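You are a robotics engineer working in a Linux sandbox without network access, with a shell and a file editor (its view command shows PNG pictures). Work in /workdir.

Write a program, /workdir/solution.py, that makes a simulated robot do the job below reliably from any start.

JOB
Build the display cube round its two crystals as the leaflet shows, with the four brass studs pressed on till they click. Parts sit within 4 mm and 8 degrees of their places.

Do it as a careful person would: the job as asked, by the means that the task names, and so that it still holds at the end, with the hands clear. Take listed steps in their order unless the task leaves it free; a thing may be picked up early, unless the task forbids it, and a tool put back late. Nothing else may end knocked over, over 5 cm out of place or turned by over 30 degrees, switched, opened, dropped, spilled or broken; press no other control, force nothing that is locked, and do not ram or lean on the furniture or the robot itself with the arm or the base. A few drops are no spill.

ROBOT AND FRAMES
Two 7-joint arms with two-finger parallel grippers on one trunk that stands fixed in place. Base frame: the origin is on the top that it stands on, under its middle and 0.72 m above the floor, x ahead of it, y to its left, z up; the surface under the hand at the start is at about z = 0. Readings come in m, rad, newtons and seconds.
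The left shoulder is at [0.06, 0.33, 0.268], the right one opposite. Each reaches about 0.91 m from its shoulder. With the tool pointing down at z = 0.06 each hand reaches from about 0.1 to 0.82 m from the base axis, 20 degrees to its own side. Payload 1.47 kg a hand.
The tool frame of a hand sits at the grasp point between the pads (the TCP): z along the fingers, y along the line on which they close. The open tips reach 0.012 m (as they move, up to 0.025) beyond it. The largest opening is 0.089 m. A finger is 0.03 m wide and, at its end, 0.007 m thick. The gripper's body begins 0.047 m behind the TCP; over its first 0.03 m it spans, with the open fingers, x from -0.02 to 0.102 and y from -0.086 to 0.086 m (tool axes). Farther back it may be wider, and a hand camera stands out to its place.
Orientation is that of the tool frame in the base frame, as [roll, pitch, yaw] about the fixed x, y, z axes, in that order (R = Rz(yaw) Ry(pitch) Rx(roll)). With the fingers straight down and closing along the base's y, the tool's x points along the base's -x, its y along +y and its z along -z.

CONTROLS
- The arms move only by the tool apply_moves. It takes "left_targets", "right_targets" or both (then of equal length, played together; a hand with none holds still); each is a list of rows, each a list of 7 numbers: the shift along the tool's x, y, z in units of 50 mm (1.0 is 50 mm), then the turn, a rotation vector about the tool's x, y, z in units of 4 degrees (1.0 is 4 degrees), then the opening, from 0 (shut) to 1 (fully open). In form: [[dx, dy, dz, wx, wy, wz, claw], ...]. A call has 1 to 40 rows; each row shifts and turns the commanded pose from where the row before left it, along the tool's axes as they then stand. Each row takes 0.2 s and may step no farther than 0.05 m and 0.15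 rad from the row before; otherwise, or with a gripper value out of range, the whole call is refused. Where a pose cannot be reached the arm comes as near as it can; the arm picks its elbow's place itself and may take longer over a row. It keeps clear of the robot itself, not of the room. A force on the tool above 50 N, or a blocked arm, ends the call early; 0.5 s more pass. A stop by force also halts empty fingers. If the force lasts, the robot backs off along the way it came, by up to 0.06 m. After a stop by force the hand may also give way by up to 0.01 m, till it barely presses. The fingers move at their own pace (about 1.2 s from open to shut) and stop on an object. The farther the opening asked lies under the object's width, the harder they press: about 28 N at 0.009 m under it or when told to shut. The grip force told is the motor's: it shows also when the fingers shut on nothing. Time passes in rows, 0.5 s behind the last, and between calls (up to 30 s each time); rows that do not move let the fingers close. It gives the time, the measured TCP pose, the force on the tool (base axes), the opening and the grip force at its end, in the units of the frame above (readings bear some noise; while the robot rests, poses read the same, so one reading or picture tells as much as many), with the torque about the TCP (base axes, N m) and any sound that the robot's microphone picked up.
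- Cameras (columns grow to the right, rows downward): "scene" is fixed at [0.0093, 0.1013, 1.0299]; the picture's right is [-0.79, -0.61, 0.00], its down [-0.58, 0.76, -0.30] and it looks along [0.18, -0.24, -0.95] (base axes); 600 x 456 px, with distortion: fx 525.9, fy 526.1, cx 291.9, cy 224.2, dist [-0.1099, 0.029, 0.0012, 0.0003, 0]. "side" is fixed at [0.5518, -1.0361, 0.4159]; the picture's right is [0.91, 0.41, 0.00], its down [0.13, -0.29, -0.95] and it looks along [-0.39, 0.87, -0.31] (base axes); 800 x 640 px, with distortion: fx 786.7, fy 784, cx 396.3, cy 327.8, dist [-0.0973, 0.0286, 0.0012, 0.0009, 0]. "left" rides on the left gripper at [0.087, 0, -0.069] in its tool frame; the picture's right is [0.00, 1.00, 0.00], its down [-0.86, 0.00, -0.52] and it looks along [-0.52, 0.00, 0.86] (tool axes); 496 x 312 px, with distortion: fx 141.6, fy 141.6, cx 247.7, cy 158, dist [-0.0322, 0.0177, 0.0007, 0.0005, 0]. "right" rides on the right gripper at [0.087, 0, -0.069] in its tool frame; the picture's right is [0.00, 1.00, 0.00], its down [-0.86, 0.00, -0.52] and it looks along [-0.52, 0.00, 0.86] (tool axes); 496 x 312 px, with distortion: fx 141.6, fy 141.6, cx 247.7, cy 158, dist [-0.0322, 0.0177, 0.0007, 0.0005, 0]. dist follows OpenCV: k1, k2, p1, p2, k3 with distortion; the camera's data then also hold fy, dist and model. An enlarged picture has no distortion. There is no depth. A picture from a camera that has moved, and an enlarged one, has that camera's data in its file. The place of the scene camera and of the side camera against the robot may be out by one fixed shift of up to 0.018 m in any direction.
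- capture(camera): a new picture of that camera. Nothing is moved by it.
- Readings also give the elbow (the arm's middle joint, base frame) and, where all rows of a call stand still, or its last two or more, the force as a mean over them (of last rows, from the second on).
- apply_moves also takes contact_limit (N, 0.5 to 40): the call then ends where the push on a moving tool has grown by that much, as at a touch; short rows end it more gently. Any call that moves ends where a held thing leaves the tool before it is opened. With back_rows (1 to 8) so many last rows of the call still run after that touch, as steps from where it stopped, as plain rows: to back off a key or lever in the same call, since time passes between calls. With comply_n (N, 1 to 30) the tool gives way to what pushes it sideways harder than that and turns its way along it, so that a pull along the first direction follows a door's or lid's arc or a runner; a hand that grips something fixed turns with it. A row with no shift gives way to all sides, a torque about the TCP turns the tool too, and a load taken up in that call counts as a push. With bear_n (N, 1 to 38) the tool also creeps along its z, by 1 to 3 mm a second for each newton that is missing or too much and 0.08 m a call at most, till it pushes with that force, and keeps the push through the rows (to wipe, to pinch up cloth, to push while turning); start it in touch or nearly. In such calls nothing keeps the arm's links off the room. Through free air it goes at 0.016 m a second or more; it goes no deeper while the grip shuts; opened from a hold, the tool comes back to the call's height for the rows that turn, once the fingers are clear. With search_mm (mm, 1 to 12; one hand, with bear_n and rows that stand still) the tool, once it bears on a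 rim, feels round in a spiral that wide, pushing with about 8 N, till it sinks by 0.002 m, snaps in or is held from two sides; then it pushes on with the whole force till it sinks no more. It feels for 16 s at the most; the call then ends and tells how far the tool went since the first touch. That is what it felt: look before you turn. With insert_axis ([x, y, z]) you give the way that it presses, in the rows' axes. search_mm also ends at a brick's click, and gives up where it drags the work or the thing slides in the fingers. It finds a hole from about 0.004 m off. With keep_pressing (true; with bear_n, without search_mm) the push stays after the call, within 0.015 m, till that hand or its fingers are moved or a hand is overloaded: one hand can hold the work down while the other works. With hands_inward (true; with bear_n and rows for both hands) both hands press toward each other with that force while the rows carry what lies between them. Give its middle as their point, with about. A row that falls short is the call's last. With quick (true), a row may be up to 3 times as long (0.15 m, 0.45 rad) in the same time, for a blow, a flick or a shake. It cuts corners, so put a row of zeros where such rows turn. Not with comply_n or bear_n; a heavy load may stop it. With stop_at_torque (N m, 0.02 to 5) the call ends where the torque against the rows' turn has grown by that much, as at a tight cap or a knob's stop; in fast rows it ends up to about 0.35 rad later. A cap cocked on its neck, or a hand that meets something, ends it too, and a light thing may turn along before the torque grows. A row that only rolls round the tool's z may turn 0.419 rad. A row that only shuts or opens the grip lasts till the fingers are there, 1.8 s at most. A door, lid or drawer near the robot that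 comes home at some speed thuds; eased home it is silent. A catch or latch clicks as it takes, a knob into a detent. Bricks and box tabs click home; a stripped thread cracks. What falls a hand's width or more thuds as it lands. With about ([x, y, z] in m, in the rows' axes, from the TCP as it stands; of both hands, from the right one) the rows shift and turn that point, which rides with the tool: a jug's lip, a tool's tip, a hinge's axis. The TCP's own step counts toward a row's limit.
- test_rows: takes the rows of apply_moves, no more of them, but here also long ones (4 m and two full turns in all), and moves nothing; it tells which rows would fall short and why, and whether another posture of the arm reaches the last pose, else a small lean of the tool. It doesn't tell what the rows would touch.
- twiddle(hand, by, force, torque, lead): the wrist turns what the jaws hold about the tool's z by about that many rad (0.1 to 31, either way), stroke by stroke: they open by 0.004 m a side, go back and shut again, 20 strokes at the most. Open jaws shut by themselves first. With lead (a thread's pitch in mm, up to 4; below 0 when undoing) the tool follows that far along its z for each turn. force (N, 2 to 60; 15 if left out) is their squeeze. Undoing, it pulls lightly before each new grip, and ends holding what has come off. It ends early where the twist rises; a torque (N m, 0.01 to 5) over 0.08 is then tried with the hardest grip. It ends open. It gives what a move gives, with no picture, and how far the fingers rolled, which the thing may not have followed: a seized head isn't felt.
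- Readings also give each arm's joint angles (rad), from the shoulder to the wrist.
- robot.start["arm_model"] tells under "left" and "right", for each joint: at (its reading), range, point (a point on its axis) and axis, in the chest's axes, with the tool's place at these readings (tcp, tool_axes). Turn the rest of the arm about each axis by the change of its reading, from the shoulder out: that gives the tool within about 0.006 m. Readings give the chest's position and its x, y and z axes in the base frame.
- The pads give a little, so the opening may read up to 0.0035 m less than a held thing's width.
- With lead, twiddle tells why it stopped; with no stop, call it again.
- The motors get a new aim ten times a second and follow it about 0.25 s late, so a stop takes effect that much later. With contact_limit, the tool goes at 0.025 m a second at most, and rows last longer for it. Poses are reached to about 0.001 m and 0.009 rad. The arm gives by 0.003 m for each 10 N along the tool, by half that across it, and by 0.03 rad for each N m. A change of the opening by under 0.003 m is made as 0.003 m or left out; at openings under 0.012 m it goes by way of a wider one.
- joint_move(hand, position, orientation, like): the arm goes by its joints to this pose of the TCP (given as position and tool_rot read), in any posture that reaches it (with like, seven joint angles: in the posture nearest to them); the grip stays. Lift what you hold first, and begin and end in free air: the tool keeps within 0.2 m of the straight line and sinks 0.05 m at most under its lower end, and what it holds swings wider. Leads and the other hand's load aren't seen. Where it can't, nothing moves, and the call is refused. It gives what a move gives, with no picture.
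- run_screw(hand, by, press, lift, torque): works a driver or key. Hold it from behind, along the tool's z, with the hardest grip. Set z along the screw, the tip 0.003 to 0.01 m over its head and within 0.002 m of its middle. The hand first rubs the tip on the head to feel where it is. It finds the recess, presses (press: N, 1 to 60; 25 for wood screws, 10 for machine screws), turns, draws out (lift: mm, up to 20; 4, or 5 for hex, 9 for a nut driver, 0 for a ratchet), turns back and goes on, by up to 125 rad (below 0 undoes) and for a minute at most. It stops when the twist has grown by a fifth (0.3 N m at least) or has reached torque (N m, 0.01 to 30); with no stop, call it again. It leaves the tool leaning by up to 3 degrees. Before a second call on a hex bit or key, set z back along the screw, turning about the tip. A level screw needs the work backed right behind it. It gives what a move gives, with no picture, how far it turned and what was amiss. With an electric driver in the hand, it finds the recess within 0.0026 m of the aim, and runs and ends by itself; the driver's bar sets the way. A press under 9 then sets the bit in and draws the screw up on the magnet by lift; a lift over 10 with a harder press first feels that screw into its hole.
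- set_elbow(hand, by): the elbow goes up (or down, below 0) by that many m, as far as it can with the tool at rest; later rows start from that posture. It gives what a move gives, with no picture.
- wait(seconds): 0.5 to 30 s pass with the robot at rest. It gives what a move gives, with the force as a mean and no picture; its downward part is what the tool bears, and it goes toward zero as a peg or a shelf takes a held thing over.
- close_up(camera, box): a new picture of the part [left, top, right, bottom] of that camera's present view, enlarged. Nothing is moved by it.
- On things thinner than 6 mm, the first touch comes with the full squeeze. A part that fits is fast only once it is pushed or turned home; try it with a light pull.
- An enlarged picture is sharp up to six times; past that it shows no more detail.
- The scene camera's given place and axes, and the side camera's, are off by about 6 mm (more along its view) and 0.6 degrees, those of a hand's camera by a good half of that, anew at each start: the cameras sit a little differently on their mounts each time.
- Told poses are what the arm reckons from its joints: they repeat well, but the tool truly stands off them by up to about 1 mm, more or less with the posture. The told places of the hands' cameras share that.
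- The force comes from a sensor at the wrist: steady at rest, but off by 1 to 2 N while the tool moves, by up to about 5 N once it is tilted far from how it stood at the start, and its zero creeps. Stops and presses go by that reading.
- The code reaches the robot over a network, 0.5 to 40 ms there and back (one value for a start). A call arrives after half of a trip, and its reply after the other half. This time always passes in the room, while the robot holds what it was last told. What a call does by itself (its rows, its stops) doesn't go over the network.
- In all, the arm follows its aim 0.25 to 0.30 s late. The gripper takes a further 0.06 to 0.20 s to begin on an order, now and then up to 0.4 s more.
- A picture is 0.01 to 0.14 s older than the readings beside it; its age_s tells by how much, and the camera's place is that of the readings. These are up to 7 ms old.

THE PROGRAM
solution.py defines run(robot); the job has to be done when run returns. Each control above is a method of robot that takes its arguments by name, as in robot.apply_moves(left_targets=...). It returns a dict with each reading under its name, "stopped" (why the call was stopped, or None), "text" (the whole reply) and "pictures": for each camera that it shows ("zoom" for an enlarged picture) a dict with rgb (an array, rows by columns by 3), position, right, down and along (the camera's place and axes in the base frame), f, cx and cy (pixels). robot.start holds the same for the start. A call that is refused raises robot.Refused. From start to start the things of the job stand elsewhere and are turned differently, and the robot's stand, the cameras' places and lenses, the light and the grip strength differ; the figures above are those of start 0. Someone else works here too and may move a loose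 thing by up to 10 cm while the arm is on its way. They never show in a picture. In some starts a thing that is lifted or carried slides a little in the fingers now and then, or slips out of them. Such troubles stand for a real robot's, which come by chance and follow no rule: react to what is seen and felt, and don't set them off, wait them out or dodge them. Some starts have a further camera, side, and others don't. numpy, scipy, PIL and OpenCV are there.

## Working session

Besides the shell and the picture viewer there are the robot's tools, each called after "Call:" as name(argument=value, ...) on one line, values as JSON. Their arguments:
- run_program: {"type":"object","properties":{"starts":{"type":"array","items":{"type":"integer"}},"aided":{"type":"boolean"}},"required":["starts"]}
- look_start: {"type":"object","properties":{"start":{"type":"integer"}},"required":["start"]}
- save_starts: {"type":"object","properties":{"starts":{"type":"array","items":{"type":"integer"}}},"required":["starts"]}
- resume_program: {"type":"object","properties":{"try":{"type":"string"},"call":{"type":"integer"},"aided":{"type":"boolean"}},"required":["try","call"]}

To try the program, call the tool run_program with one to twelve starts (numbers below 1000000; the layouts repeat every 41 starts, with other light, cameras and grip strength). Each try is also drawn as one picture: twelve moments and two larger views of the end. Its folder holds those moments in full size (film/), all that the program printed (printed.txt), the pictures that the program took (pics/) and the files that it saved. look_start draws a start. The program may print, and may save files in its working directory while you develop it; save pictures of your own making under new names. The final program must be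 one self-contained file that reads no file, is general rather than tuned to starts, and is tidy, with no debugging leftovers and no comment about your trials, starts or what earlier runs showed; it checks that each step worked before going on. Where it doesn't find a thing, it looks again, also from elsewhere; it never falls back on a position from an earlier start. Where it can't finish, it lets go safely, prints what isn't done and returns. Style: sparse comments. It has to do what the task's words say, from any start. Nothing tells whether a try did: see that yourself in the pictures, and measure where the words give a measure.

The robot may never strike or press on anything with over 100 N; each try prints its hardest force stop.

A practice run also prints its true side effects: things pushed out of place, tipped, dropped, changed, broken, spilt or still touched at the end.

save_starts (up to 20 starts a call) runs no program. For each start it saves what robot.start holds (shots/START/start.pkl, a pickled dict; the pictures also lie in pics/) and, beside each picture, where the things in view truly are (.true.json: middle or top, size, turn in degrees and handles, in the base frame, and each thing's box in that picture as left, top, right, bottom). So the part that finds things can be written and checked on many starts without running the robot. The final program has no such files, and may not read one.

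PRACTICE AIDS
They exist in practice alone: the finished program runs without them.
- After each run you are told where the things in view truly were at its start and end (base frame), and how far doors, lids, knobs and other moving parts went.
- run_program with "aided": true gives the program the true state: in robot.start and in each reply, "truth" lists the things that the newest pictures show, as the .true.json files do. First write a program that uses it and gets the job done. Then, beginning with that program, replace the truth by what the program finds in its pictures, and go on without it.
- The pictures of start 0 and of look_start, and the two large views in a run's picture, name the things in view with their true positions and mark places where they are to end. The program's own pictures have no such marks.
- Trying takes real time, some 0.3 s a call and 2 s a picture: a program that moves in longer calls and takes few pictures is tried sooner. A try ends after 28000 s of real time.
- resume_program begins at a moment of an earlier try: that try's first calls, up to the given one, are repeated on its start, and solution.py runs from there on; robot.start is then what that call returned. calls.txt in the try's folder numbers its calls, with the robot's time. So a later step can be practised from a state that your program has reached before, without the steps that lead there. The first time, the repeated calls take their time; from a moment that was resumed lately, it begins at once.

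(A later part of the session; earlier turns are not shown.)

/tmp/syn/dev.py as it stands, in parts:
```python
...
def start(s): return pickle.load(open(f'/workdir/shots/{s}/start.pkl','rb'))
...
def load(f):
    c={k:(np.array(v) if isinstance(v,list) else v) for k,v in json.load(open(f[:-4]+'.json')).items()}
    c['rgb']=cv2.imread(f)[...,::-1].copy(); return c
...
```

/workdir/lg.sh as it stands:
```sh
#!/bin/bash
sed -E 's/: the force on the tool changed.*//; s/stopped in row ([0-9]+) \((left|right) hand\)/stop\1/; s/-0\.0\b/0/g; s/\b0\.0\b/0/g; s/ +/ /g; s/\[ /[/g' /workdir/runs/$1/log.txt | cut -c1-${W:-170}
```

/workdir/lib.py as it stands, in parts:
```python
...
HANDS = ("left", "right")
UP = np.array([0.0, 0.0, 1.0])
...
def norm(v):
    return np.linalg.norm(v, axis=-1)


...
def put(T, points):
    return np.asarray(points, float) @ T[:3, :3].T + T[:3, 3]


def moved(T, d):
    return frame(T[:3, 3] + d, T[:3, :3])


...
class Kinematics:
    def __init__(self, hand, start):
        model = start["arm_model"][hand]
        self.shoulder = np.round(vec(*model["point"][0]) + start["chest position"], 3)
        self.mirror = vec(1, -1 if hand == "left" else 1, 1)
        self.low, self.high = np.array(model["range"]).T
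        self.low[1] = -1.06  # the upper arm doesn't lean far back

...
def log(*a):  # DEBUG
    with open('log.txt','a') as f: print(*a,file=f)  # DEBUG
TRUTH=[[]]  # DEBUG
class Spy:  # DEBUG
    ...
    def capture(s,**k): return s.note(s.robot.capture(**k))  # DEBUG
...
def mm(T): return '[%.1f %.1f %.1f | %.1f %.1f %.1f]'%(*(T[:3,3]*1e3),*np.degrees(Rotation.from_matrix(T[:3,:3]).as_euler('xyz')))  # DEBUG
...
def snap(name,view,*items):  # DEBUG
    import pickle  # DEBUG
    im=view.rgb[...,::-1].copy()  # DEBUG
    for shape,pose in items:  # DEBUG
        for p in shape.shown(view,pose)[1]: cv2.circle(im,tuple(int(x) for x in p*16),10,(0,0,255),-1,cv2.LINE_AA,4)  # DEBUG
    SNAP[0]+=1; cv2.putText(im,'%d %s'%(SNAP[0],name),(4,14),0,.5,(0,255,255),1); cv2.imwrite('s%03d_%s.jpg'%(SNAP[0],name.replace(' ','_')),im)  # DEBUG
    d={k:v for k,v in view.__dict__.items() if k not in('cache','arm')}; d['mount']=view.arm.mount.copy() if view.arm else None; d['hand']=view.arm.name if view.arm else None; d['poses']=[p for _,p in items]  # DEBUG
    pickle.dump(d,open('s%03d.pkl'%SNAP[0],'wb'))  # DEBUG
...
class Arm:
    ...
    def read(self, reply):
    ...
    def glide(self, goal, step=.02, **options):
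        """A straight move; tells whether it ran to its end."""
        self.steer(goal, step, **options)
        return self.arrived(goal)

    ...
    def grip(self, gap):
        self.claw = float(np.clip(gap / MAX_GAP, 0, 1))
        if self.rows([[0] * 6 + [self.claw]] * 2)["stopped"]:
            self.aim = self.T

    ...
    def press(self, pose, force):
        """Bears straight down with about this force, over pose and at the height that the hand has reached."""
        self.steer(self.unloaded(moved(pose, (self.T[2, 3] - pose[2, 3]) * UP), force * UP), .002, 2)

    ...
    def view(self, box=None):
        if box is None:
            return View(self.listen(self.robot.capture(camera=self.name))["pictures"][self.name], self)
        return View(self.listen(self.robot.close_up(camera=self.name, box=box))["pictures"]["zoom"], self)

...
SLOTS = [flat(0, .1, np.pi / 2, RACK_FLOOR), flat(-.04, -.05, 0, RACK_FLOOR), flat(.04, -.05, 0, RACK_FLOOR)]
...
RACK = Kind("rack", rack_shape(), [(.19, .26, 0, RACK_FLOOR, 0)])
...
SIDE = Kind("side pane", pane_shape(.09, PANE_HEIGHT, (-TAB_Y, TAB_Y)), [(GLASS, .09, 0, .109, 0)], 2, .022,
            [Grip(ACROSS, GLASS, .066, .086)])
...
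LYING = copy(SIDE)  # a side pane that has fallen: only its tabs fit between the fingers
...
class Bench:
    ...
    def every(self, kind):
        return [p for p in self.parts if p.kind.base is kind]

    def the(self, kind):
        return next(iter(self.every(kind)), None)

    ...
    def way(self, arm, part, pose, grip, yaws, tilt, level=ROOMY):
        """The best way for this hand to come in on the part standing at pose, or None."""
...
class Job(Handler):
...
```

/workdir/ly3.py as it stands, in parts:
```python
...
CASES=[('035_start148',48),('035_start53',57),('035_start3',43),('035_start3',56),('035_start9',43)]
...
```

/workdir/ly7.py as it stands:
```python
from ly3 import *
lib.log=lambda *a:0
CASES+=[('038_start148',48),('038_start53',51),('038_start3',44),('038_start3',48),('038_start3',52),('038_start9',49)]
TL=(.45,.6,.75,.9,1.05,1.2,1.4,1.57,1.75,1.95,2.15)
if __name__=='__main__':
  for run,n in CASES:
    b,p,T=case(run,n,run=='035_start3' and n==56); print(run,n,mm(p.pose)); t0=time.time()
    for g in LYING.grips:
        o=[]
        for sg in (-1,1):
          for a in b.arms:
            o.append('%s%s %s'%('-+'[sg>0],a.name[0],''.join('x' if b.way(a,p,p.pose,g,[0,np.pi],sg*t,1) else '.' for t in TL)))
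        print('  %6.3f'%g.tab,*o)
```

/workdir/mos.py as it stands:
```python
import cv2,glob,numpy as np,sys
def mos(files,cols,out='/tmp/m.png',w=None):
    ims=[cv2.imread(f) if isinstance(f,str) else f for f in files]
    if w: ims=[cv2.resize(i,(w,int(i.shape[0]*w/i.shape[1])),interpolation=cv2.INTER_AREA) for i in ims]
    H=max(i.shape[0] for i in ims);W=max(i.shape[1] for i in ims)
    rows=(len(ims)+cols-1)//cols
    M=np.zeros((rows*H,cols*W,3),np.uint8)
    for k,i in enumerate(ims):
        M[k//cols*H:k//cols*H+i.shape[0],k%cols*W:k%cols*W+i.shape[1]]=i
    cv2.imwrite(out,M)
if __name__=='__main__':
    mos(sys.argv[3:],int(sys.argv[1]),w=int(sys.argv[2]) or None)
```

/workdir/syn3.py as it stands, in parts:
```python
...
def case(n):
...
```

```bash
cd /workdir && ls runs/039_start3 | grep jpg | sed -n 44,70p | tr '\n' ' '; grep -n "" runs/039_start3/calls.txt | awk -F' ' '{print}' | sed -n '1,3p'; awk '$0 ~ /t=3[5-9][0-9]|  3[5-9][0-9]\./' runs/039_start3/calls.txt | head -3; for s in 148 53; do echo == $s; W=160 ./lg.sh 039_start$s | awk '/INJECT/{f=1} f' | grep -v "bear\|outlook" | head -75; done
```

```text
s044_examine_lying.jpg s045_examine_lying.jpg s046_examine_lying.jpg s047_examine_lying.jpg s048_examine_lying.jpg s049_examine_lying.jpg s050_examine_lying.jpg s051_sight_side_pane.jpg s052_grip_side_pane.jpg s053_swing.jpg s054_swing.jpg s055_sight_side_pane.jpg s056_grip_side_pane.jpg s057_measure_plinth.jpg s058_load_side_pane.jpg s059_foot_side_pane.jpg s060_measure_plinth.jpg s061_measure_side_pane.jpg s062_measure_plinth.jpg s063_inspect.jpg s064_sight_side_pane.jpg s065_examine_lying.jpg s066_examine_lying.jpg s067_sight_side_pane.jpg s068_grip_side_pane.jpg s069_examine_lying.jpg s070_examine_lying.jpg 1:1 3.3 s joint_move
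2:2 3.3 s capture
3:3 3.4 s close_up
== 148
INJECT 0.82
 heard: thud
 DROPPED side pane [306.5 111.6 257.1 | -179.8 -0.1 -70.5] None
LOST the side pane is not where it was
 TRUTH side pane [((0.246, 0.333, 0.065), 0), ((0.345, 0.19, 0.017), 95)]
 guess lying 1.22 [352.3 149.6 61.6 | -164.6 58.2 -61.6]
 examine lying 1.25 0.85 [357.5 137.8 23.3 | 163.0 85.2 -94.9] TRUE[2. 1.2 -0.5] t95 0.0112
shove side pane left [357.5 137.8 23.3 | 163.0 85.2 -94.9] [347.2 188.7 45.0 | -176.0 -2.8 -150.1] [337.2 171.4 45.0 | -176.0 -2.8 -150.1]
 drag from [346.6 188.5 45.1 | -176.0 -2.8 -149.9] [0.3 0.1 -0.1] None
 shoved [338.1 170.2 46.2 | -176.0 -2.5 -150.2] [-1. -1.1 9.7] None
LOST the side pane is not where it was
 TRUTH side pane [((0.246, 0.333, 0.065), 0), ((0.339, 0.185, 0.017), 95)]
 guess lying 1.23 [342.6 126.4 31.4 | 162.8 85.9 -101.2]
 examine lying 1.25 0.9 [345.8 131.3 24.8 | 170.7 84.0 -93.4] TRUE[2.2 1.2 0.2] t95 0.0106
shove side pane left [345.8 131.3 24.8 | 170.7 84.0 -93.4] [339.2 180.9 49.1 | -177.0 -28.2 -121.3] [339.3 180.1 49.1 | -177.0 -28.2 -91.3]
 drag from [339.4 180.8 49.2 | -177.2 -28.2 -121.4] [0.1 -0.3 0.1] None
 shoved [339.9 181.3 48.3 | -177.0 -27.9 -91.2] [-0.7 3.4 5.6] None
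LOST the side pane is not where it was
 TRUTH side pane [((0.246, 0.333, 0.065), 0), ((0.339, 0.184, 0.017), 95)]
 guess lying 1.15 [345.4 134.0 37.3 | 175.2 78.7 -88.0]
 examine lying 1.25 0.87 [345.7 130.9 25.0 | 170.4 83.5 -93.4] TRUE[2. 0.8 -0.4] t95 0.0097
shove side pane left [345.7 130.9 25.0 | 170.4 83.5 -93.4] [340.5 186.9 48.1 | -179.6 -16.4 89.9] [337.1 186.1 48.1 | -179.6 -16.4 119.9]
 drag from [340.6 187.4 48.2 | -179.4 -16.2 89.7] [0.1 -0.1 0.4] None
 shoved [336.8 186.3 47.8 | -179.2 -16.4 119.8] [-1.7 1.6 6. ] None
LOST the side pane is not where it was
 TRUTH side pane [((0.246, 0.333, 0.065), 0), ((0.341, 0.182, 0.017), 95)]
 guess lying 1.09 [344.0 129.0 24.9 | -126.3 87.0 -29.5]
 examine lying 1.25 0.67 [347.0 129.0 24.1 | 171.4 84.8 -94.3] TRUE[2.3 1.9 -0.7] t95 0.0114
shove side pane left [347.0 129.0 24.1 | 171.4 84.8 -94.3] [343.4 181.0 45.3 | 179.6 -5.2 -90.0] [342.2 180.7 45.3 | 179.6 -5.2 -60.0]
 drag from [343.1 180.9 45.4 | 179.5 -5.4 -90.1] [0. -0.4 0.5] None
 shoved [342.2 181.3 43.6 | 179.8 -5.1 -59.9] [0.2 1.5 4.5] None
LOST the side pane is not where it was
 TRUTH side pane [((0.246, 0.333, 0.065), 0), ((0.341, 0.182, 0.017), 95)]
 guess lying 1.23 [341.9 128.7 24.4 | -127.7 84.9 -34.8]
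 examine lying 1.25 0.78 [345.6 129.5 25.5 | 173.1 83.0 -92.7] TRUE[2.1 0.7 -1.1] t95 0.0095
shove side pane left [345.6 129.5 25.5 | 173.1 83.0 -92.7] [343.8 185.4 48.1 | 176.7 -16.7 61.1] [340.4 185.4 48.1 | 176.7 -16.7 91.1]
 drag from [344.2 185.2 48.3 | 176.5 -16.5 61.2] [0.3 -0.5 0.1] None
 shoved [340.3 186.5 48.5 | 177.1 -17.1 90.7] [0.1 4.3 6.4] None
LOST the side pane is not where it was
 TRUTH side pane [((0.246, 0.333, 0.065), 0), ((0.341, 0.182, 0.017), 95)]
 guess lying 1.15 [341.8 131.8 37.3 | 135.7 82.3 -132.5]
 examine lying 1.25 0.86 [345.6 128.8 24.6 | 177.3 84.4 -88.7] TRUE[2.3 0.8 -0.7] t95 0.0114
shove side pane left [345.6 128.8 24.6 | 177.3 84.4 -88.7] [342.0 184.6 48.5 | -179.9 17.3 -90.0] [338.9 183.8 48.5 | -179.9 17.3 -60.0]
 drag from [341.9 184.5 48.8 | -179.9 17.5 -89.6] [0. 0.5 0.4] None
 shoved [338.8 184.6 48.5 | 179.6 17.5 -60.2] [-2.1 3.1 6.4] None
LOST the side pane is not where it was
 TRUTH side pane [((0.246, 0.333, 0.065), 0), ((0.341, 0.182, 0.017), 95)]
 guess lying 1.19 [342.1 131.1 37.1 | 105.4 79.8 -163.2]
 examine lying 1.25 0.84 [345.8 129.2 25.9 | 171.5 82.8 -94.7] TRUE[2.4 1.2 -0.8] t95 0.0095
shove side pane left [345.8 129.2 25.9 | 171.5 82.8 -94.7] [341.1 185.2 48.4 | 175.8 17.0 -61.5] [338.0 183.7 48.4 | 175.8 17.0 -31.5]
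 drag from [341.1 185.3 48.5 | 175.8 17.1 -61.3] [0.2 -0.3 0.3] None
 shoved [338.3 184.2 48.0 | 175.7 16.7 -31.5] [-1.4 0.8 7.6] None
LOST the side pane is not where it was
 TRUTH side pane [((0.246, 0.333, 0.065), 0), ((0.34, 0.185, 0.017), 95)]
 guess lying 1.19 [345.0 127.6 27.7 | -160.3 86.8 -62.1]
 examine lying 1.25 0.86 [347.5 131.7 24.0 | 157.8 84.3 -105.1] TRUE[2. 0.6 -0.2] t95 0.0102
shove side pane left [347.5 131.7 24.0 | 157.8 84.3 -105.1] [341.9 183.5 45.1 | -178.5 -5.5 -120.1] [340.5 183.5 45.1 | -178.5 -5.5 -90.1]
 drag from [341.4 183.6 45.3 | -178.7 -5.4 -120.1] [0.3 0. 0.5] None
 shoved [340.8 184.0 44.3 | -178.6 -5.2 -90.1] [0.2 1.7 6.4] None
LOST the side pane is not where it was
 TRUTH side pane [((0.246, 0.333, 0.065), 0), ((0.336, 0.186, 0.017), 95)]
 guess lying 1.14 [344.7 136.7 37.2 | 154.0 73.9 -108.3]
 examine lying 1.25 0.79 [345.9 133.6 24.4 | 163.5 83.6 -97.5] TRUE[1.8 1.5 -0.7] t95 0.0093
shove side pane left [345.9 133.6 24.4 | 163.5 83.6 -97.5] [335.6 184.2 48.4 | -174.4 -26.7 -152.4] [335.2 182.8 48.4 | -174.4 -26.7 -122.4]
 drag from [335.7 184.5 48.9 | -174.5 -26.7 -152.5] [0.7 -0.1 0.2] None
 shoved [337.1 184.3 48.3 | -174.7 -26.2 -122.1] [0.9 4.3 7.4] None
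LOST the side pane is not where it was
 TRUTH side pane [((0.246, 0.333, 0.065), 0), ((0.331, 0.185, 0.017), 95)]
 guess lying 1.24 [338.9 132.6 34.1 | 118.3 74.8 -144.6]
 examine lying 1.24 0.85 [339.5 131.5 24.7 | 173.8 84.2 -88.4] TRUE[2.2 1.1 0.2] t95 0.011
pick side pane 0 left -1.05 0.012 0.009 relay [] 740.4
 sight side pane [338.4 131.1 24.5 | 173.7 84.1 -88.3] off [0.2 1.1 -0.2 | -0.2 0.1 0] 0.22 0.89 TRUE[1.9 -0.2 0.3] t95
 gap 0.012 [0.6 0.1 0.5] [0.2 0.2 0.2 | -0.3 0 0.1] None
 grip [0.4 -0.6 0 | 0 0 0] 0.72 TRUE[1.6 0.1 -0.6] t95
 lifted 0.012 [0.6 -0.3 -0.1] None
== 53
INJECT 0.9
 DROPPED side pane [296.0 -31.5 267.1 | 179.4 13.6 1.1] None
LOST the side pane is not where it was
 TRUTH side pane [((0.205, 0.37, 0.065), 0), ((0.381, 0.148, 0.013), 90)]
 guess lying 0.83 [378.8 94.3 23.9 | 61.9 74.4 158.9]
 examine lying 1.25 0.83 [383.5 93.8 15.6 | 92.2 77.6 -175.2] TRUE[2.1 -0.5 -0.2] t90 0.0027
pick side pane 0 left -0.75 0.012 0.016 relay [] 373.1
 sight side pane [382.5 93.8 16.4 | 91.7 77.7 -176.2] off [-0.5 1.1 0 | 0.4 -0.2 -0.1] 0.28 0.89 TRUE[2.8 -1.2 -0.2] t90
 gap 0.012 [-0.4 0.6 0.6] [1.1 0.2 -0.2 | -0.1 -0.1 0] None
 grip [0.4 0.1 0 | 0 0 0] 0.4 TRUE[2.4 -1.6 0.8] t90
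 lifted 0.012 [-0.6 0.2 -0.5] None
 swing [3.3 -2.6 -0.1 | -1.2 -0.7 0.6] 0.9 TRUE[-1. 0.4 -0.9] t1
 swing [0.3 0.5 0.5 | 0.2 0.4 0.3] 0.85 TRUE[-1.9 0.8 -0.4] t0
 set down [0.1 0.4 1.4 | 0 0 0.2] [-0.6 0.4 1.1] stop9
pick side pane 0 right -0.25 0.005 0.016 [] 426.7
 sight side pane [282.7 -355.2 0 | 0 1.0 -119.1] off [1.8 -0.1 0 | 0 1.0 0.7] 0.08 0.32 OLD[-4.4 0.9 26.4] t0
LOST the side pane is not where it was
 TRUTH side pane [((0.205, 0.37, 0.065), 0), ((0.257, -0.401, 0.003), 90)]
 guess lying 1.18 [282.6 -343.8 8.9 | 28.4 85.5 -90.6]
 examine lying 1.23 0.92 [282.8 -353.7 4.1 | 153.3 89.8 34.1] TRUE[0.9 0.6 -0.6] t90 0.0012
pick side pane 0 right -0.9 0.012 0.016 relay [] 470.1
 sight side pane [283.6 -353.8 4.2 | 140.5 89.8 21.2] off [-0.1 0.7 -0.4 | 0 -0.1 0] 0.37 0.95 TRUE[1.1 -0.1 -0.3] t90
 gap 0.012 [-1.1 0.3 0.1] [0 -0.4 0.7 | -0.1 -0.2 -0.1] None
 grip [0.6 0 0 | 0 0 0] 0.93 TRUE[0.5 0.1 -0.3] t90
 lifted 0.012 [-0.8 0.3 -0.6] None
 heard: thud
SWING OFF stopped (right hand): the held thing left the tool; the commanded pose is now the measured one [-0.8732 -0.4646 -0.056 2.5378 0.4902 1.8153 0.5879] [-
 DROPPED side pane [260.1 -421.9 211.9 | -135.1 0.3 -14.4] stopped (right hand): the held thing left the tool; the commanded pose is now the measured one
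LOST the side pane is not where it was
 TRUTH side pane [((0.205, 0.37, 0.065), 0), ((0.296, -0.27, 0.017), 75), ((0.297, -0.27, 0.017), 74)]
 guess lying 0.46 [339.6 -240.8 8.8 | 12.4 67.9 -136.9]
 guess lying 0.39 [300.2 -292.8 40.0 | -12.7 48.6 -83.5]
 guess lying 0.33 [284.5 -185.5 71.7 | -104.2 20.8 139.6]
 guess lying 0.52 [335.3 -232.9 12.7 | 40.2 75.8 -104.2]
 guess lying 0.34 [351.6 -255.2 30.0 | 71.6 49.0 -80.8]
 guess lying 0.42 [310.7 -268.6 52.3 | -66.8 60.1 93.6]
 guess lying 0 [223.7 -416.5 47.6 | -85.7 62.5 112.6]
 guess lying 0.53 [348.3 -287.4 68.2 | 104.7 9.1 -84.9]
 guess lying 0.64 [318.5 -218.9 80.0 | -120.0 38.6 87.7]
 guess lying 0.35 [335.1 -265.5 104.8 | -118.6 6.7 95.9]
 guess lying 0.49 [341.1 -228.5 23.2 | 27.6 77.9 -118.1]
 guess lying 0.48 [233.6 -191.3 71.9 | 123.4 52.8 34.3]
 guess lying 0.44 [316.6 -292.0 35.6 | -73.6 57.1 85.1]
 guess lying 0.43 [250.4 -278.9 69.6 | -106.3 -0.5 -77.6]
 guess lying 0.59 [304.7 -226.2 81.5 | -126.4 32.1 94.2]
 guess lying 0.45 [296.8 -294.6 31.5 | 0.9 48.3 -75.5]
 guess lying 0.46 [317.5 -277.2 77.9 | -119.5 37.1 54.7]
 guess lying 0 [101.5 -460.3 51.5 | 119.6 59.4 -141.6]
 guess lying 0.42 [339.9 -238.6 14.0 | 13.1 73.6 -137.9]
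 guess lying 0.34 [268.7 -298.0 82.2 | 114.4 3.5 116.7]
 guess lying 0.67 [280.4 -280.8 23.2 | -12.6 45.4 77.7]
 examine lying 0.55 0.44 [341.9 -245.9 2.6 | -39.4 77.2 176.0] TRUE[-4.5 -7.7 -2.3] t74 -0.0061
 guess lying 0.42 [292.5 -273.2 13.2 | -4.9 45.4 -72.5]
 guess lying 0 [62.9 -312.0 62.9 | -101.9 35.0 -105.9]
 guess lying 0.05 [269.1 -443.4 38.6 | 142.6 77.0 -58.2]
 guess lying 0.47 [315.7 -211.9 86.8 | -116.2 45.9 85.5]
 guess lying 0.35 [370.2 -381.4 123.6 | -171.7 -12.9 -84.6]
 guess lying 0.34 [280.8 -286.2 116.7 | -149.1 9.0 138.1]
Traceback (most recent call last):
 File "solution.py", line 2549, in run
 job.build()
 ~~~~~~~~~^^
 File "solution.py", line 2515, in build
 self.step(place)
 ~~~~~~~~~^^^^^^^
 File "solution.py", line 2493, in step
 self.find_again(self.hints(self.lost[0], place))
 ~~~~~~~~~~~~~~~^^^^^^^^^^^^^^^^^^^^^^^^^^^^^^^^^
 File "solution.py", line 1975, in find_again
 self.look_for(kind, part.at)
 ~~~~~~~~~~~~~^^^^^^^^^^^^^^^
 File "solution.py", line 1966, in look_for
 raise Trouble(f"can't find the {kind.name}")
<run_path>.Trouble: can't find the side pane
```

```bash
cd /workdir && awk '$2>390 && $2<432' runs/039_start53/calls.txt | cut -c1-200; ls runs/039_start53 | grep -E "swing|sight" ; cat src/thead.py | head -30; cat src/t9.py | head -40
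```

```text
273 391.1 s joint_move
274 391.1 s close_up
275 391.9 s apply_moves
276 398.3 s apply_moves
277 399.9 s apply_moves
278 399.9 s close_up
279 403.1 s apply_moves
280 404.6 s joint_move
281 406.8 s joint_move
282 408.8 s joint_move
283 411.0 s joint_move
284 411.1 s close_up
285 416.5 s apply_moves
286 416.5 s close_up
287 418.8 s apply_moves
288 421.1 s apply_moves
289 422.3 s apply_moves
290 423.7 s apply_moves
291 426.7 s apply_moves
292 428.6 s joint_move
293 430.1 s joint_move
s017_sight_clip.jpg
s020_sight_stud.jpg
s024_sight_tall_crystal.jpg
s027_sight_tall_crystal.jpg
s035_sight_squat_crystal.jpg
s042_sight_mirror.jpg
s051_sight_side_pane.jpg
s055_sight_side_pane.jpg
s057_swing.jpg
s058_swing.jpg
s059_sight_side_pane.jpg
s062_sight_side_pane.jpg

def run(robot):
    np.set_printoptions(precision=4,suppress=True,linewidth=150)
    K={h:Kinematics(h,robot.start) for h in HANDS}; S=[robot.start]
    def pose(h): return frame(S[0][h+'_position'],Rotation.from_euler('xyz',S[0][h+'_tool_rot']).as_matrix())
    def Q(h): return vec(*S[0][h+'_joint angles'])
    def rep(h,T,q):
        P=pose(h); F=K[h].fk(Q(h))
        print(' t',S[0]['time'],'err',(P[:3,3]-T[:3,3])*1e3,rotvec(P[:3,:3]@T[:3,:3].T),'dq',Q(h)-q,'fk',(F[:3,3]-P[:3,3])*1e3,S[0]['stopped'],S[0][h+'_finger_gap'])
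    def jm(h,T,seed):
        q,ok=K[h].ik(T,seed); print('jm',q[0],ok)
        try: S[0]=robot.joint_move(hand=h,position=list(T[:3,3]),orientation=list(Rotation.from_matrix(T[:3,:3]).as_euler('xyz')),like=list(q[0]))
        except robot.Refused as e: print('refused',e)
        rep(h,T,q[0])
    def go(h,T,claw=1):
        P=pose(h); w=rotvec(P[:3,:3].T@T[:3,:3]); d=T[:3,3]-P[:3,3]
        n=int(max(norm(d)/.04,norm(w)/.13))+1; rows=[];Rc=P[:3,:3]; q=Q(h)
        for i in range(n):
            rows.append([*(Rc.T@d/n/.05),*(w/n/np.radians(4)),claw]); Rc=Rc@rot(w/n); q=K[h].ik(frame(P[:3,3]+d*(i+1)/n,Rc),q)[0][0]
        S[0]=robot.apply_moves(**{h+'_targets':rows}); print('go'); rep(h,T,q)

    def zoomh(h,P,half):
        T=pose(h); pos=put(T,[.087,0,-.069]); A=T[:3,:3]@vec([0,1,0],[-.856,0,-.517],[-.517,0,.856]).T
        x,y,z=(np.array(P)-pos)@A; u=141.6*x/z+247.7; v=141.6*y/z+158; w=half*141.6/z
        return robot.close_up(camera=h,box=[u-w,v-w*312/496,u+w,v+w*312/496])['pictures']['zoom']


def run(robot):
    robot = Spy(robot)
    job = Job(robot)
    job.prepare()
    job.ground.part = job.the(PLINTH)
    for kind, z in ((STUD, .1), (CLIP, .14), (SQUAT, .09), (TALL, .08), (STUD, .15), (CLIP, .1)):
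        try:
            part = max(job.every(kind), key=lambda p: p.at[0] - abs(p.at[0] - .3) * 2)
            log("=== drop", kind.name)
            arm, spot = job.pick([part], lambda _: job.shift_plan(part, job.free_spots(part)))
            job.bring(arm, spot, True)
            g = moved(arm.T @ frame(R=rot([.3, .4, 0])), (z - arm.T[2, 3]) * UP)
            arm.glide(g)
            arm.grip(.06)
            arm.load = None
            part.pose = flat(*arm.T[:2, 3])
            robot.wait(seconds=2)
            for _ in range(5):
                tell(robot, kind.name)
                job.lost.append(part)
                job.find_again([part.pose])
                part = job.parts[-1]
                if not part.kind.lean:
                    break
                try:
                    job.stand_up(part)
                except Lost as e:
                    pass
        except Trouble as e:
            log("TROUBLE", e)
            job.lost.clear()
    job.stand_back()
```

```bash
cd /workdir && cat > src/t10.py <<'EOF'


def run(robot):
    robot = Spy(robot)
    job = Job(robot)
    arm = job.arms[0]
    def shot(n):
        v = arm.view([150., 60., 350., 260.]); cv2.imwrite('r%s.jpg' % n, v.rgb[..., ::-1])
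        log(n, mm(arm.T), arm.force, arm.gap, [(t['centre'], t['tilt']) for t in TRUTH[0] if t['name'] == 'side pane' and 'old' not in t])
    shot(0)
    arm.press(arm.T, 1); shot(1)
    arm.grip(.028); shot(2)
    for k in range(4):
        arm.glide(moved(arm.aim, .006 * UP), step=.003); shot(3 + k)
    arm.glide(moved(arm.aim, .1 * UP), step=.012); shot(8)
EOF
cat lib.py src/t10.py > solution.py
```

```text
(no output)
```

Call:
resume_program(try="039_start53", call=288, aided=true)

```text
start 53: the program crashed; ended at 421 s after 0 calls; force stops 0; side effects: cb side is still touched; picture: runs/040_start53/film.png
truly, at the start (base frame, m): cube plinth middle [0.285, 0.01, 0.02], turned 91.0 degrees; tall crystal middle [0.212, -0.357, 0.035], turned 63.0 degrees; squat crystal middle [0.16, -0.051, 0.022], turned 53.0 degrees; mirror pane middle [0.356, 0.331, 0.066], turned -90.0 degrees; side pane middle [0.205, 0.37, 0.065], turned -90.0 degrees; side pane middle [0.206, 0.29, 0.065], turned -90.0 degrees; chrome clip middle [0.386, 0.016, 0.015], turned 158.0 degrees; chrome clip middle [0.102, -0.244, 0.015], turned 82.0 degrees; chrome clip middle [0.066, -0.107, 0.015], turned 173.0 degrees; chrome clip middle [0.118, 0.096, 0.015], turned -51.0 degrees; top pane middle [0.288, -0.212, 0.014], turned -169.0 degrees; brass stud middle [0.13, 0.042, 0.008], turned 93.0 degrees; brass stud middle [0.194, 0.179, 0.008], turned -90.0 degrees; brass stud middle [0.173, 0.105, 0.008], turned -127.0 degrees; brass stud middle [0.403, -0.025, 0.008], turned -1.0 degrees; display cube leaflet middle [0.529, -0.011, 0.133], turned -88.0 degrees
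truly, at the end (base frame, m): cube plinth middle [0.285, 0.01, 0.02], turned 91.0 degrees; tall crystal middle [0.298, 0.009, 0.033], turned -86.0 degrees; squat crystal middle [0.293, 0.042, 0.04], turned 118.0 degrees; mirror pane middle [0.23, 0.009, 0.074], turned -89.0 degrees; side pane middle [0.205, 0.37, 0.065], turned -90.0 degrees; side pane middle [0.285, -0.353, 0.055], turned 60.0 degrees; chrome clip middle [0.382, -0.33, 0.015], turned 120.0 degrees; chrome clip middle [0.102, -0.244, 0.015], turned 82.0 degrees; chrome clip middle [0.066, -0.107, 0.015], turned 173.0 degrees; chrome clip middle [0.118, 0.096, 0.015], turned -51.0 degrees; top pane middle [0.288, -0.212, 0.014], turned -169.0 degrees; brass stud middle [0.13, 0.042, 0.008], turned 93.0 degrees; brass stud middle [0.194, 0.179, 0.008], turned -90.0 degrees; brass stud middle [0.173, 0.105, 0.008], turned -127.0 degrees; brass stud middle [0.357, -0.408, 0.008], turned 154.0 degrees; long branch middle [0.272, -0.699, 0.037], turned 90.0 degrees
Traceback (most recent call last):
  File "solution.py", line 2560, in run
    job = Job(robot)
  File "solution.py", line 2272, in __init__
    super().__init__(robot)
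    ~~~~~~~~~~~~~~~~^^^^^^^
  File "solution.py", line 1128, in __init__
    self.arms = left, right = [Arm(robot, name) for name in HANDS]
                               ~~~^^^^^^^^^^^^^
  File "solution.py", line 500, in __init__
    self.lens = robot.start["pictures"][name]
                ~~~~~~~~~~~~~~~~~~~~~~~^^^^^^
KeyError: 'left'
```

```bash
cd /workdir && python3 - <<'EOF'
s=open('src/t10.py').read()
s=s.replace("    robot = Spy(robot)\n","    import pickle\n    robot.start['pictures']={h:robot.capture(camera=h)['pictures'][h] for h in HANDS}\n    robot.start.setdefault('arm_model',MODEL)\n    robot = Spy(robot)\n")
import pickle,numpy as np
d=pickle.load(open('shots/12/start.pkl','rb'))
import json
s+="\nMODEL="+json.dumps(d['arm_model'],default=lambda a:np.array(a).tolist())+"\n"
s=s.replace("    shot(0)\n","    arm.claw=0.0\n    shot(0)\n")
open('src/t10.py','w').write(s)
EOF
cat lib.py src/t10.py > solution.py
```

```text
(no output)
```

Call:
resume_program(try="039_start53", call=288, aided=true)

```text
start 53: the program crashed; ended at 421 s after 0 calls; force stops 0; side effects: cb side is still touched; picture: runs/041_start53/film.png
truly, at the start (base frame, m): cube plinth middle [0.285, 0.01, 0.02], turned 91.0 degrees; tall crystal middle [0.212, -0.357, 0.035], turned 63.0 degrees; squat crystal middle [0.16, -0.051, 0.022], turned 53.0 degrees; mirror pane middle [0.356, 0.331, 0.066], turned -90.0 degrees; side pane middle [0.205, 0.37, 0.065], turned -90.0 degrees; side pane middle [0.206, 0.29, 0.065], turned -90.0 degrees; chrome clip middle [0.386, 0.016, 0.015], turned 158.0 degrees; chrome clip middle [0.102, -0.244, 0.015], turned 82.0 degrees; chrome clip middle [0.066, -0.107, 0.015], turned 173.0 degrees; chrome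 clip middle [0.118, 0.096, 0.015], turned -51.0 degrees; top pane middle [0.288, -0.212, 0.014], turned -169.0 degrees; brass stud middle [0.13, 0.042, 0.008], turned 93.0 degrees; brass stud middle [0.194, 0.179, 0.008], turned -90.0 degrees; brass stud middle [0.173, 0.105, 0.008], turned -127.0 degrees; brass stud middle [0.403, -0.025, 0.008], turned -1.0 degrees; display cube leaflet middle [0.529, -0.011, 0.133], turned -88.0 degrees
truly, at the end (base frame, m): cube plinth middle [0.285, 0.01, 0.02], turned 91.0 degrees; tall crystal middle [0.298, 0.009, 0.033], turned -86.0 degrees; squat crystal middle [0.293, 0.042, 0.04], turned 118.0 degrees; mirror pane middle [0.23, 0.009, 0.074], turned -89.0 degrees; side pane middle [0.205, 0.37, 0.065], turned -90.0 degrees; side pane middle [0.285, -0.353, 0.055], turned 60.0 degrees; chrome clip middle [0.382, -0.33, 0.015], turned 120.0 degrees; chrome clip middle [0.102, -0.244, 0.015], turned 82.0 degrees; chrome clip middle [0.066, -0.107, 0.015], turned 173.0 degrees; chrome clip middle [0.118, 0.096, 0.015], turned -51.0 degrees; top pane middle [0.288, -0.212, 0.014], turned -169.0 degrees; brass stud middle [0.13, 0.042, 0.008], turned 93.0 degrees; brass stud middle [0.194, 0.179, 0.008], turned -90.0 degrees; brass stud middle [0.173, 0.105, 0.008], turned -127.0 degrees; brass stud middle [0.357, -0.408, 0.008], turned 154.0 degrees; long branch middle [0.272, -0.699, 0.037], turned 90.0 degrees
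~~~~~^^^^^^^^^^^^^^^
  File "<frozen runpy>", line 294, in run_path
  File "<frozen runpy>", line 98, in _run_module_code
  File "<frozen runpy>", line 88, in _run_code
  File "solution.py", line 2576, in <module>
    MODEL={"left": {"at": [-0.64577, -0.29426, 0.38956, 2.16875, 0.11641, 1.24721, 2.83267], "range": [[-3.05433, 3.05433], [-2.02458, 2.05949], [-3.05433, 3.05433], [-0.05236, 3.15905], [-3.05433, 3.05433], [-1.65806, 3.10669], [-3.05433, 3.05433]], "point": [[0.06, 0.33, 0.0], [0.06, 0.33, 0.0], [-0.0079, 0.2789, 0.2804], [0.0413, 0.2909, 0.2945], [0.3767, 0.3883, 0.259], [0.3767, 0.3883, 0.259], [0.4493, 0.4114, 0.1621]], "axis": [[0.0, 0.0, -1.0], [-0.6018, 0.7987, 0.0], [0.2316, 0.1745, -0.957], [-0.2664, 0.9576, 0.1101], [-0.9037, -0.2879, 0.3169], [-0.3036, 0.9528, -0.0001], [-0.0011, -0.0002, 1.0]], "slides": [false, false, false, false, false, false, false], "tcp": [0.4494, 0.4115, 0.0123], "tool_axes": [[-1.0, 0.0004, -0.0011], [0.0004, 1.0, 0.0002], [0.0011, 0.0002, -1.0]]}, "right": {"at": [0.65432, -0.12985, 0.06615, 1.95774, 0.00873, 1.31301, -2.42339], "range": [[-3.05433, 3.05433], [-2.02458, 2.05949], [-3.05433, 3.05433], [-0.05236, 3.15905], [-3.05433, 3.05433], [-1.65806, 3.10669], [-3.05433, 3.05433]], "point": [[0.06, -0.33, 0.0], [0.06, -0.33, 0.0], [0.0299, -0.3531, 0.2906], [0.069, -0.3187, 0.2974], [0.3329, -0.0874, 0.2851], [0.3329, -0.0874, 0.2851], [0.3902, -0.0374, 0.1881]], "axis": [[0.0, 0.0, 1.0], [-0.6086, 0.7935, 0.0], [-0.1027, -0.0788, 0.9916], [-0.6593, 0.7518, -0.0086], [0.7285, 0.636, -0.2546], [-0.6576, 0.7533, -0.0001], [0.0004, 0.0003, -1.0]], "slides": [false, false, false, false, false, false, false], "tcp": [0.3903, -0.0374, 0.0383], "tool_axes": [[-1.0, 0.0006, -0.0004], [0.0006, 1.0, 0.0003], [0.0004, 0.0003, -1.0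]]}}
                                                                                                                                                                                                                                                                                                                                                                                                                                                                                                                                                                                                                                                  ^^^^^
NameError: name 'false' is not defined. Did you mean: 'False'?
```

```bash
cd /workdir && sed -i 's/^MODEL=/false=False\nMODEL=/' src/t10.py && cat lib.py src/t10.py > solution.py
```

```text
(no output)
```

Call:
resume_program(try="039_start53", call=288, aided=true)

```text
start 53: the program ran to its end; ended at 431 s after 17 calls; force stops 0; side effects: none; picture: runs/042_start53/film.png
truly, at the start (base frame, m): cube plinth middle [0.285, 0.01, 0.02], turned 91.0 degrees; tall crystal middle [0.212, -0.357, 0.035], turned 63.0 degrees; squat crystal middle [0.16, -0.051, 0.022], turned 53.0 degrees; mirror pane middle [0.356, 0.331, 0.066], turned -90.0 degrees; side pane middle [0.205, 0.37, 0.065], turned -90.0 degrees; side pane middle [0.206, 0.29, 0.065], turned -90.0 degrees; chrome clip middle [0.386, 0.016, 0.015], turned 158.0 degrees; chrome clip middle [0.102, -0.244, 0.015], turned 82.0 degrees; chrome clip middle [0.066, -0.107, 0.015], turned 173.0 degrees; chrome clip middle [0.118, 0.096, 0.015], turned -51.0 degrees; top pane middle [0.288, -0.212, 0.014], turned -169.0 degrees; brass stud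 middle [0.13, 0.042, 0.008], turned 93.0 degrees; brass stud middle [0.194, 0.179, 0.008], turned -90.0 degrees; brass stud middle [0.173, 0.105, 0.008], turned -127.0 degrees; brass stud middle [0.403, -0.025, 0.008], turned -1.0 degrees; display cube leaflet middle [0.529, -0.011, 0.133], turned -88.0 degrees
truly, at the end (base frame, m): cube plinth middle [0.285, 0.01, 0.02], turned 91.0 degrees; tall crystal middle [0.298, 0.009, 0.033], turned -86.0 degrees; squat crystal middle [0.293, 0.042, 0.04], turned 118.0 degrees; mirror pane middle [0.23, 0.009, 0.074], turned -89.0 degrees; side pane middle [0.205, 0.37, 0.065], turned -90.0 degrees; side pane middle [0.257, -0.401, 0.003], turned 60.0 degrees; chrome clip middle [0.382, -0.33, 0.015], turned 120.0 degrees; chrome clip middle [0.102, -0.244, 0.015], turned 82.0 degrees; chrome clip middle [0.066, -0.107, 0.015], turned 173.0 degrees; chrome clip middle [0.118, 0.096, 0.015], turned -51.0 degrees; top pane middle [0.288, -0.212, 0.014], turned -169.0 degrees; brass stud middle [0.13, 0.042, 0.008], turned 93.0 degrees; brass stud middle [0.194, 0.179, 0.008], turned -90.0 degrees; brass stud middle [0.173, 0.105, 0.008], turned -127.0 degrees; brass stud middle [0.357, -0.408, 0.008], turned 154.0 degrees; display cube leaflet middle [0.53, -0.011, 0.133], turned -88.0 degrees
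```

```bash
cd /workdir && cat runs/042_start53/log.txt; python3 mos.py 4 400 runs/042_start53/r*.jpg
```

```text
0 [326.5 -344.3 112.2 | 178.7 42.8 58.4] [-0.6  0.4  1.1] 0.012 [([0.205, 0.37, 0.065], 0), ([0.285, -0.352, 0.055], 0)]
1 [326.7 -344.2 112.1 | 178.7 42.8 58.4] [-0.6  0.9  3. ] 0.012 [([0.205, 0.37, 0.065], 0), ([0.285, -0.352, 0.055], 0)]
2 [326.2 -343.9 110.5 | 178.7 42.8 58.4] [0.  0.5 0.6] 0.0281 [([0.205, 0.37, 0.065], 0), ([0.257, -0.401, 0.003], 90)]
3 [326.2 -343.7 117.3 | 178.6 42.8 58.3] [-0.5  0.5  0.4] 0.0281 [([0.205, 0.37, 0.065], 0), ([0.257, -0.401, 0.003], 90)]
4 [325.9 -343.8 123.5 | 178.7 42.8 58.4] [-0.4  0.3  0.4] 0.0281 [([0.205, 0.37, 0.065], 0), ([0.257, -0.401, 0.003], 90)]
5 [326.2 -343.9 129.2 | 178.7 42.8 58.3] [-0.5  0.9  1. ] 0.0281 [([0.205, 0.37, 0.065], 0), ([0.257, -0.401, 0.003], 90)]
6 [325.8 -343.7 135.6 | 178.7 42.8 58.3] [-0.3  0.5  0.1] 0.0281 [([0.205, 0.37, 0.065], 0), ([0.257, -0.401, 0.003], 90)]
8 [326.0 -343.2 235.5 | 178.6 42.8 58.3] [-0.3  0.4  0.6] 0.0281 [([0.205, 0.37, 0.065], 0), ([0.257, -0.401, 0.003], 90)]
```

View /tmp/m.png

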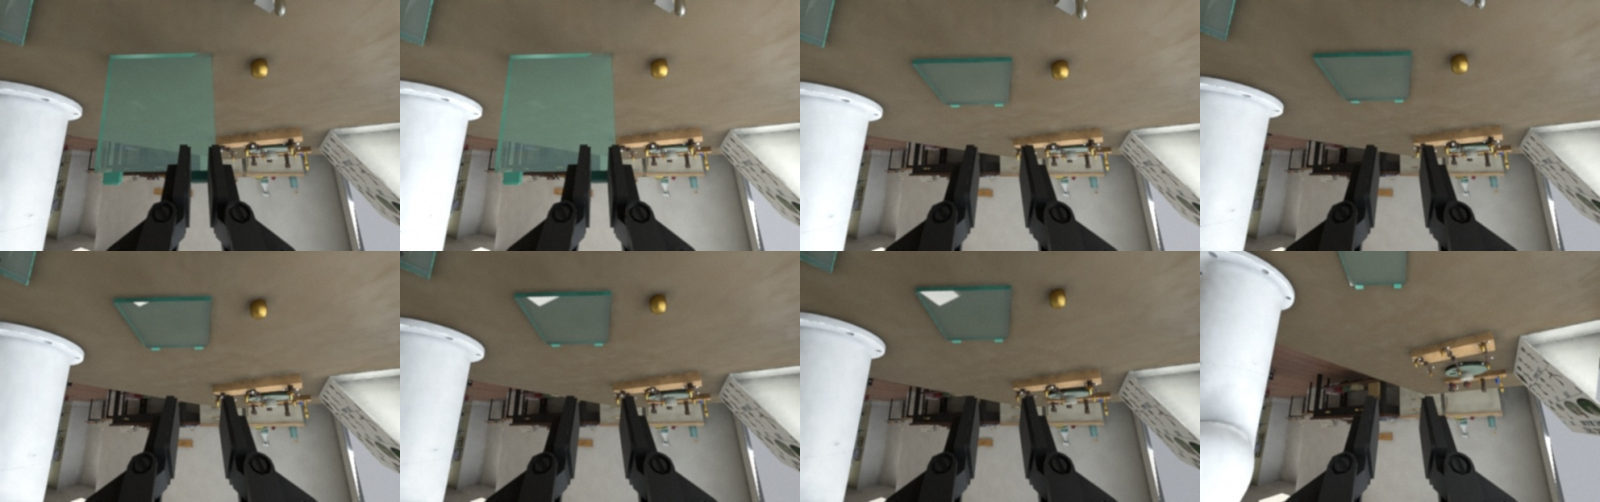

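```bash
cd /workdir && sed -i 's/    arm.press(arm.T, 1); shot(1)/    arm.glide(moved(arm.T, .001 * UP)); shot(1)/' src/t10.py && cat lib.py src/t10.py > solution.py
```

```text
(no output)
```

Call:
resume_program(try="039_start53", call=288, aided=true)

```text
start 53: the program ran to its end; ended at 432 s after 17 calls; force stops 0; side effects: none; picture: runs/043_start53/film.png
truly, at the start (base frame, m): cube plinth middle [0.285, 0.01, 0.02], turned 91.0 degrees; tall crystal middle [0.212, -0.357, 0.035], turned 63.0 degrees; squat crystal middle [0.16, -0.051, 0.022], turned 53.0 degrees; mirror pane middle [0.356, 0.331, 0.066], turned -90.0 degrees; side pane middle [0.205, 0.37, 0.065], turned -90.0 degrees; side pane middle [0.206, 0.29, 0.065], turned -90.0 degrees; chrome clip middle [0.386, 0.016, 0.015], turned 158.0 degrees; chrome clip middle [0.102, -0.244, 0.015], turned 82.0 degrees; chrome clip middle [0.066, -0.107, 0.015], turned 173.0 degrees; chrome clip middle [0.118, 0.096, 0.015], turned -51.0 degrees; top pane middle [0.288, -0.212, 0.014], turned -169.0 degrees; brass stud middle [0.13, 0.042, 0.008], turned 93.0 degrees; brass stud middle [0.194, 0.179, 0.008], turned -90.0 degrees; brass stud middle [0.173, 0.105, 0.008], turned -127.0 degrees; brass stud middle [0.403, -0.025, 0.008], turned -1.0 degrees; display cube leaflet middle [0.529, -0.011, 0.133], turned -88.0 degrees
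truly, at the end (base frame, m): cube plinth middle [0.285, 0.01, 0.02], turned 91.0 degrees; tall crystal middle [0.298, 0.009, 0.033], turned -86.0 degrees; squat crystal middle [0.293, 0.042, 0.04], turned 118.0 degrees; mirror pane middle [0.23, 0.009, 0.074], turned -89.0 degrees; side pane middle [0.205, 0.37, 0.065], turned -90.0 degrees; side pane middle [0.313, -0.302, 0.006], turned 101.0 degrees; chrome clip middle [0.382, -0.33, 0.015], turned 120.0 degrees; chrome clip middle [0.102, -0.244, 0.015], turned 82.0 degrees; chrome clip middle [0.066, -0.107, 0.015], turned 173.0 degrees; chrome clip middle [0.118, 0.096, 0.015], turned -51.0 degrees; top pane middle [0.288, -0.212, 0.014], turned -169.0 degrees; brass stud middle [0.13, 0.042, 0.008], turned 93.0 degrees; brass stud middle [0.194, 0.179, 0.008], turned -90.0 degrees; brass stud middle [0.173, 0.105, 0.008], turned -127.0 degrees; brass stud middle [0.357, -0.408, 0.008], turned 154.0 degrees; display cube leaflet middle [0.53, -0.011, 0.133], turned -88.0 degrees
```

```bash
cd /workdir && cat runs/043_start53/log.txt
```

```text
0 [326.5 -344.3 112.2 | 178.7 42.8 58.4] [-0.6  0.4  1.1] 0.012 [([0.205, 0.37, 0.065], 0), ([0.285, -0.352, 0.055], 0)]
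1 [326.6 -344.2 113.7 | 178.7 42.6 58.4] [-0.4  0.7  0. ] 0.012 [([0.205, 0.37, 0.065], 0), ([0.285, -0.352, 0.056], 0)]
2 [326.6 -344.2 113.7 | 178.7 42.6 58.4] [-0.5  0.4  0.3] 0.0281 [([0.205, 0.37, 0.065], 0), ([0.285, -0.353, 0.055], 1)]
3 [326.4 -344.2 120.2 | 178.7 42.6 58.4] [-0.4  0.5  0.1] 0.0281 [([0.205, 0.37, 0.065], 0), ([0.288, -0.347, 0.054], 6)]
4 [326.5 -344.6 125.9 | 178.7 42.6 58.3] [-0.4  1.   0.2] 0.0281 [([0.205, 0.37, 0.065], 0), ([0.29, -0.344, 0.054], 10)]
5 [326.4 -344.3 132.4 | 178.7 42.6 58.3] [-0.6  0.6  0.5] 0.0281 [([0.205, 0.37, 0.065], 0), ([0.313, -0.302, 0.006], 88)]
6 [326.4 -344.4 138.8 | 178.7 42.6 58.4] [-0.4  0.5 -0.1] 0.0281 [([0.205, 0.37, 0.065], 0), ([0.313, -0.302, 0.006], 88)]
8 [326.6 -343.5 238.3 | 178.7 42.6 58.4] [-0.2  0.4  0.3] 0.0281 [([0.205, 0.37, 0.065], 0), ([0.313, -0.302, 0.006], 88)]
```

```bash
cd /workdir && cat > ly11.py <<'EOF'
from ly7 import *
CASES+=[('039_start3',50),('039_start53',55),('039_start53',62)]
for run,n in CASES:
    b,p,T=case(run,n,run=='035_start3' and n==56); t0=time.time()
    rack=b.the(RACK).pose
    spots=[T]+[rack@s for s in SLOTS if all(norm(put(rack@s,[0,0,0])-q.at)>.03 for q in b.every(SIDE) if q is not p)]
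    print(run,n,mm(p.pose))
    for g in LYING.grips:
        o=[]
        for a in b.arms:
            for sg in (-1,1):
              s=''
              for t in TL[:8]:
                pick=b.way(a,p,p.pose,g,[0,np.pi],sg*t,1)
                k=[i for i,S in enumerate(spots) if b.way(a,p,S,g,[0,np.pi],sg*t,1)]
                s+=('X' if 0 in k else 'R' if k else 'p') if pick else ('x' if 0 in k else 'r' if k else '.')
              o.append('%s%s %s'%('-+'[sg>0],a.name[0],s))
        print('  %6.3f'%g.tab,*o,flush=True)
EOF
timeout 560 python3 ly11.py
```

```text
035_start148 48 [274.8 166.3 17.8 | 74.2 85.4 -109.4]
   0.000 -l xxx..r.. +l xxxrrr.. -r xxx..... +r xxxr....
  -0.032 -l xxxxr... +l xxxrrr.. -r xxxrr... +r xxxrr...
   0.032 -l xxx..r.. +l xxxrrr.. -r xxx..... +r xxxrrxx.
035_start53 57 [319.0 -21.3 40.9 | -135.5 69.0 -148.0]
   0.000 -l xxxxr... +l xxxxr... -r x.xxxx.. +r x.......
  -0.032 -l xxxxxrr. +l xxxrr... -r xxxxx... +r xxrrr.x.
   0.032 -l xxxrr... +l xxxxxxx. -r xxxxxxx. +r xxxxxxxx
035_start3 43 [144.1 313.0 13.7 | 91.2 78.5 48.7]
   0.000 -l xxXxxxxx +l xxxxxxxx -r ..p..... +r .....p..
  -0.032 -l xxxXXxxx +l xxxxxxxx -r xxxXx... +r rrrr....
   0.032 -l xxxxxxxx +l xxxxxxxx -r rrrr.... +r xxxxxXx.
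035_start3 56 [202.1 242.1 15.1 | -82.4 76.3 -31.4]
   0.000 -l xxxxxxxx +l xxxxxxxx -r xxxxxxx. +r xxxxxx..
  -0.032 -l xXXXxxxx +l xxxxxxxx -r xxxxx... +r xxxxxxx.
   0.032 -l xxxxxxxx +l xxxXxxxx -r xxxxxxx. +r xxxxx...
035_start9 43 [239.7 141.6 3.5 | 0.1 73.2 82.6]
   0.000 -l rrxrrrr. +l rrrrrrr. -r xxx.p.pp +r xxx....p
  -0.032 -l xxxxxrr. +l rrrrrrr. -r xxx....p +r xxxrRRpp
   0.032 -l rrrrrrr. +l xxxxx.rx -r xxx.pRpp +r xxx....p
038_start148 48 [282.6 155.2 17.8 | 84.7 72.9 -92.2]
   0.000 -l xxx..r.. +l xxxrrr.. -r xxx..... +r xxxr....
  -0.032 -l xxxxr... +l xxxrrr.. -r xxxrr... +r xxxrr...
   0.032 -l xxx..r.. +l xxxrrr.. -r xxx..... +r xxxrrxx.
038_start53 51 [319.4 -8.9 30.1 | 171.3 76.4 -176.3]
   0.000 -l xxxxr... +l xxxxr... -r x.xxxx.. +r x.......
  -0.032 -l xxxxxrr. +l xxxrr... -r xxxxx... +r xxrrr.x.
   0.032 -l xxxrr... +l xxxxxxx. -r xxxxxxx. +r xxxxxxxx
038_start3 44 [293.1 218.7 25.3 | -162.8 79.3 -0.7]
   0.000 -l xxxxxxxx +l xxxxxxxx -r ........ +r ........
  -0.032 -l xxxxxxxx +l xxxxxxxx -r xxxxx... +r rrrr....
   0.032 -l xxxxxxxx +l xxxxxxxx -r rrrr.... +r xxxxxxx.
038_start3 48 [300.3 212.8 27.2 | 171.1 78.0 -3.9]
   0.000 -l xxxxxxxx +l xxxxxxxx -r ........ +r ........
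  -0.032 -l xxXxxxxx +l xxxxxxxx -r xxxxx... +r rrrr....
   0.032 -l xxxxxxxx +l xxxxxxxx -r rrrr.... +r xxxxxxx.
038_start3 52 [301.5 213.8 28.2 | 170.0 77.5 0.9]
   0.000 -l xxxxxxxx +l xxxxxxxx -r ........ +r ........
  -0.032 -l xxxxxxxx +l xxxxxxxx -r xxXXx... +r rrrr....
   0.032 -l xxxxxxxx +l xxxxxxxx -r rrrr.... +r xxxxxxx.
038_start9 49 [239.7 137.9 3.9 | -0.2 74.7 83.2]
   0.000 -l rrxrrrr. +l rrrrrrr. -r xxx.p.pp +r xxx....p
  -0.032 -l xxxxxrr. +l rrrRrrr. -r xxx....p +r xxxrrrpp
   0.032 -l rrrrrrr. +l xxxxx.rx -r xxx.pRpp +r xxx....p
039_start3 50 [455.4 220.7 7.4 | -138.8 86.6 129.6]
   0.000 -l xxxxxxxx +l xxxxxxxx -r ........ +r ........
  -0.032 -l xxxxxxxx +l xxxXxxxx -r xxxxx... +r rrrR....
   0.032 -l xXXXxxxx +l xxxxxxxx -r rRRR.... +r xxxxxxx.
039_start53 55 [382.5 93.8 16.4 | 91.7 77.7 -176.2]
   0.000 -l xxxxr... +l xxxxr... -r x.xxxx.. +r x.......
  -0.032 -l xXXXXRRp +l xxxrr... -r xxxxx.pp +r xxrrr.x.
   0.032 -l xxxrr... +l xxxXXXXp -r xxxxxxx. +r xxxxxxXX
039_start53 62 [283.6 -353.8 4.2 | 140.5 89.8 21.2]
   0.000 -l xxxxr... +l xxxxr... -r x.Xxxx.. +r x.......
  -0.032 -l xxxxxrr. +l xxxrr... -r xxXXx... +r xxrrr.x.
   0.032 -l xxxrr... +l xxxxxxx. -r xXXxxxx. +r xxxXXxxX
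```

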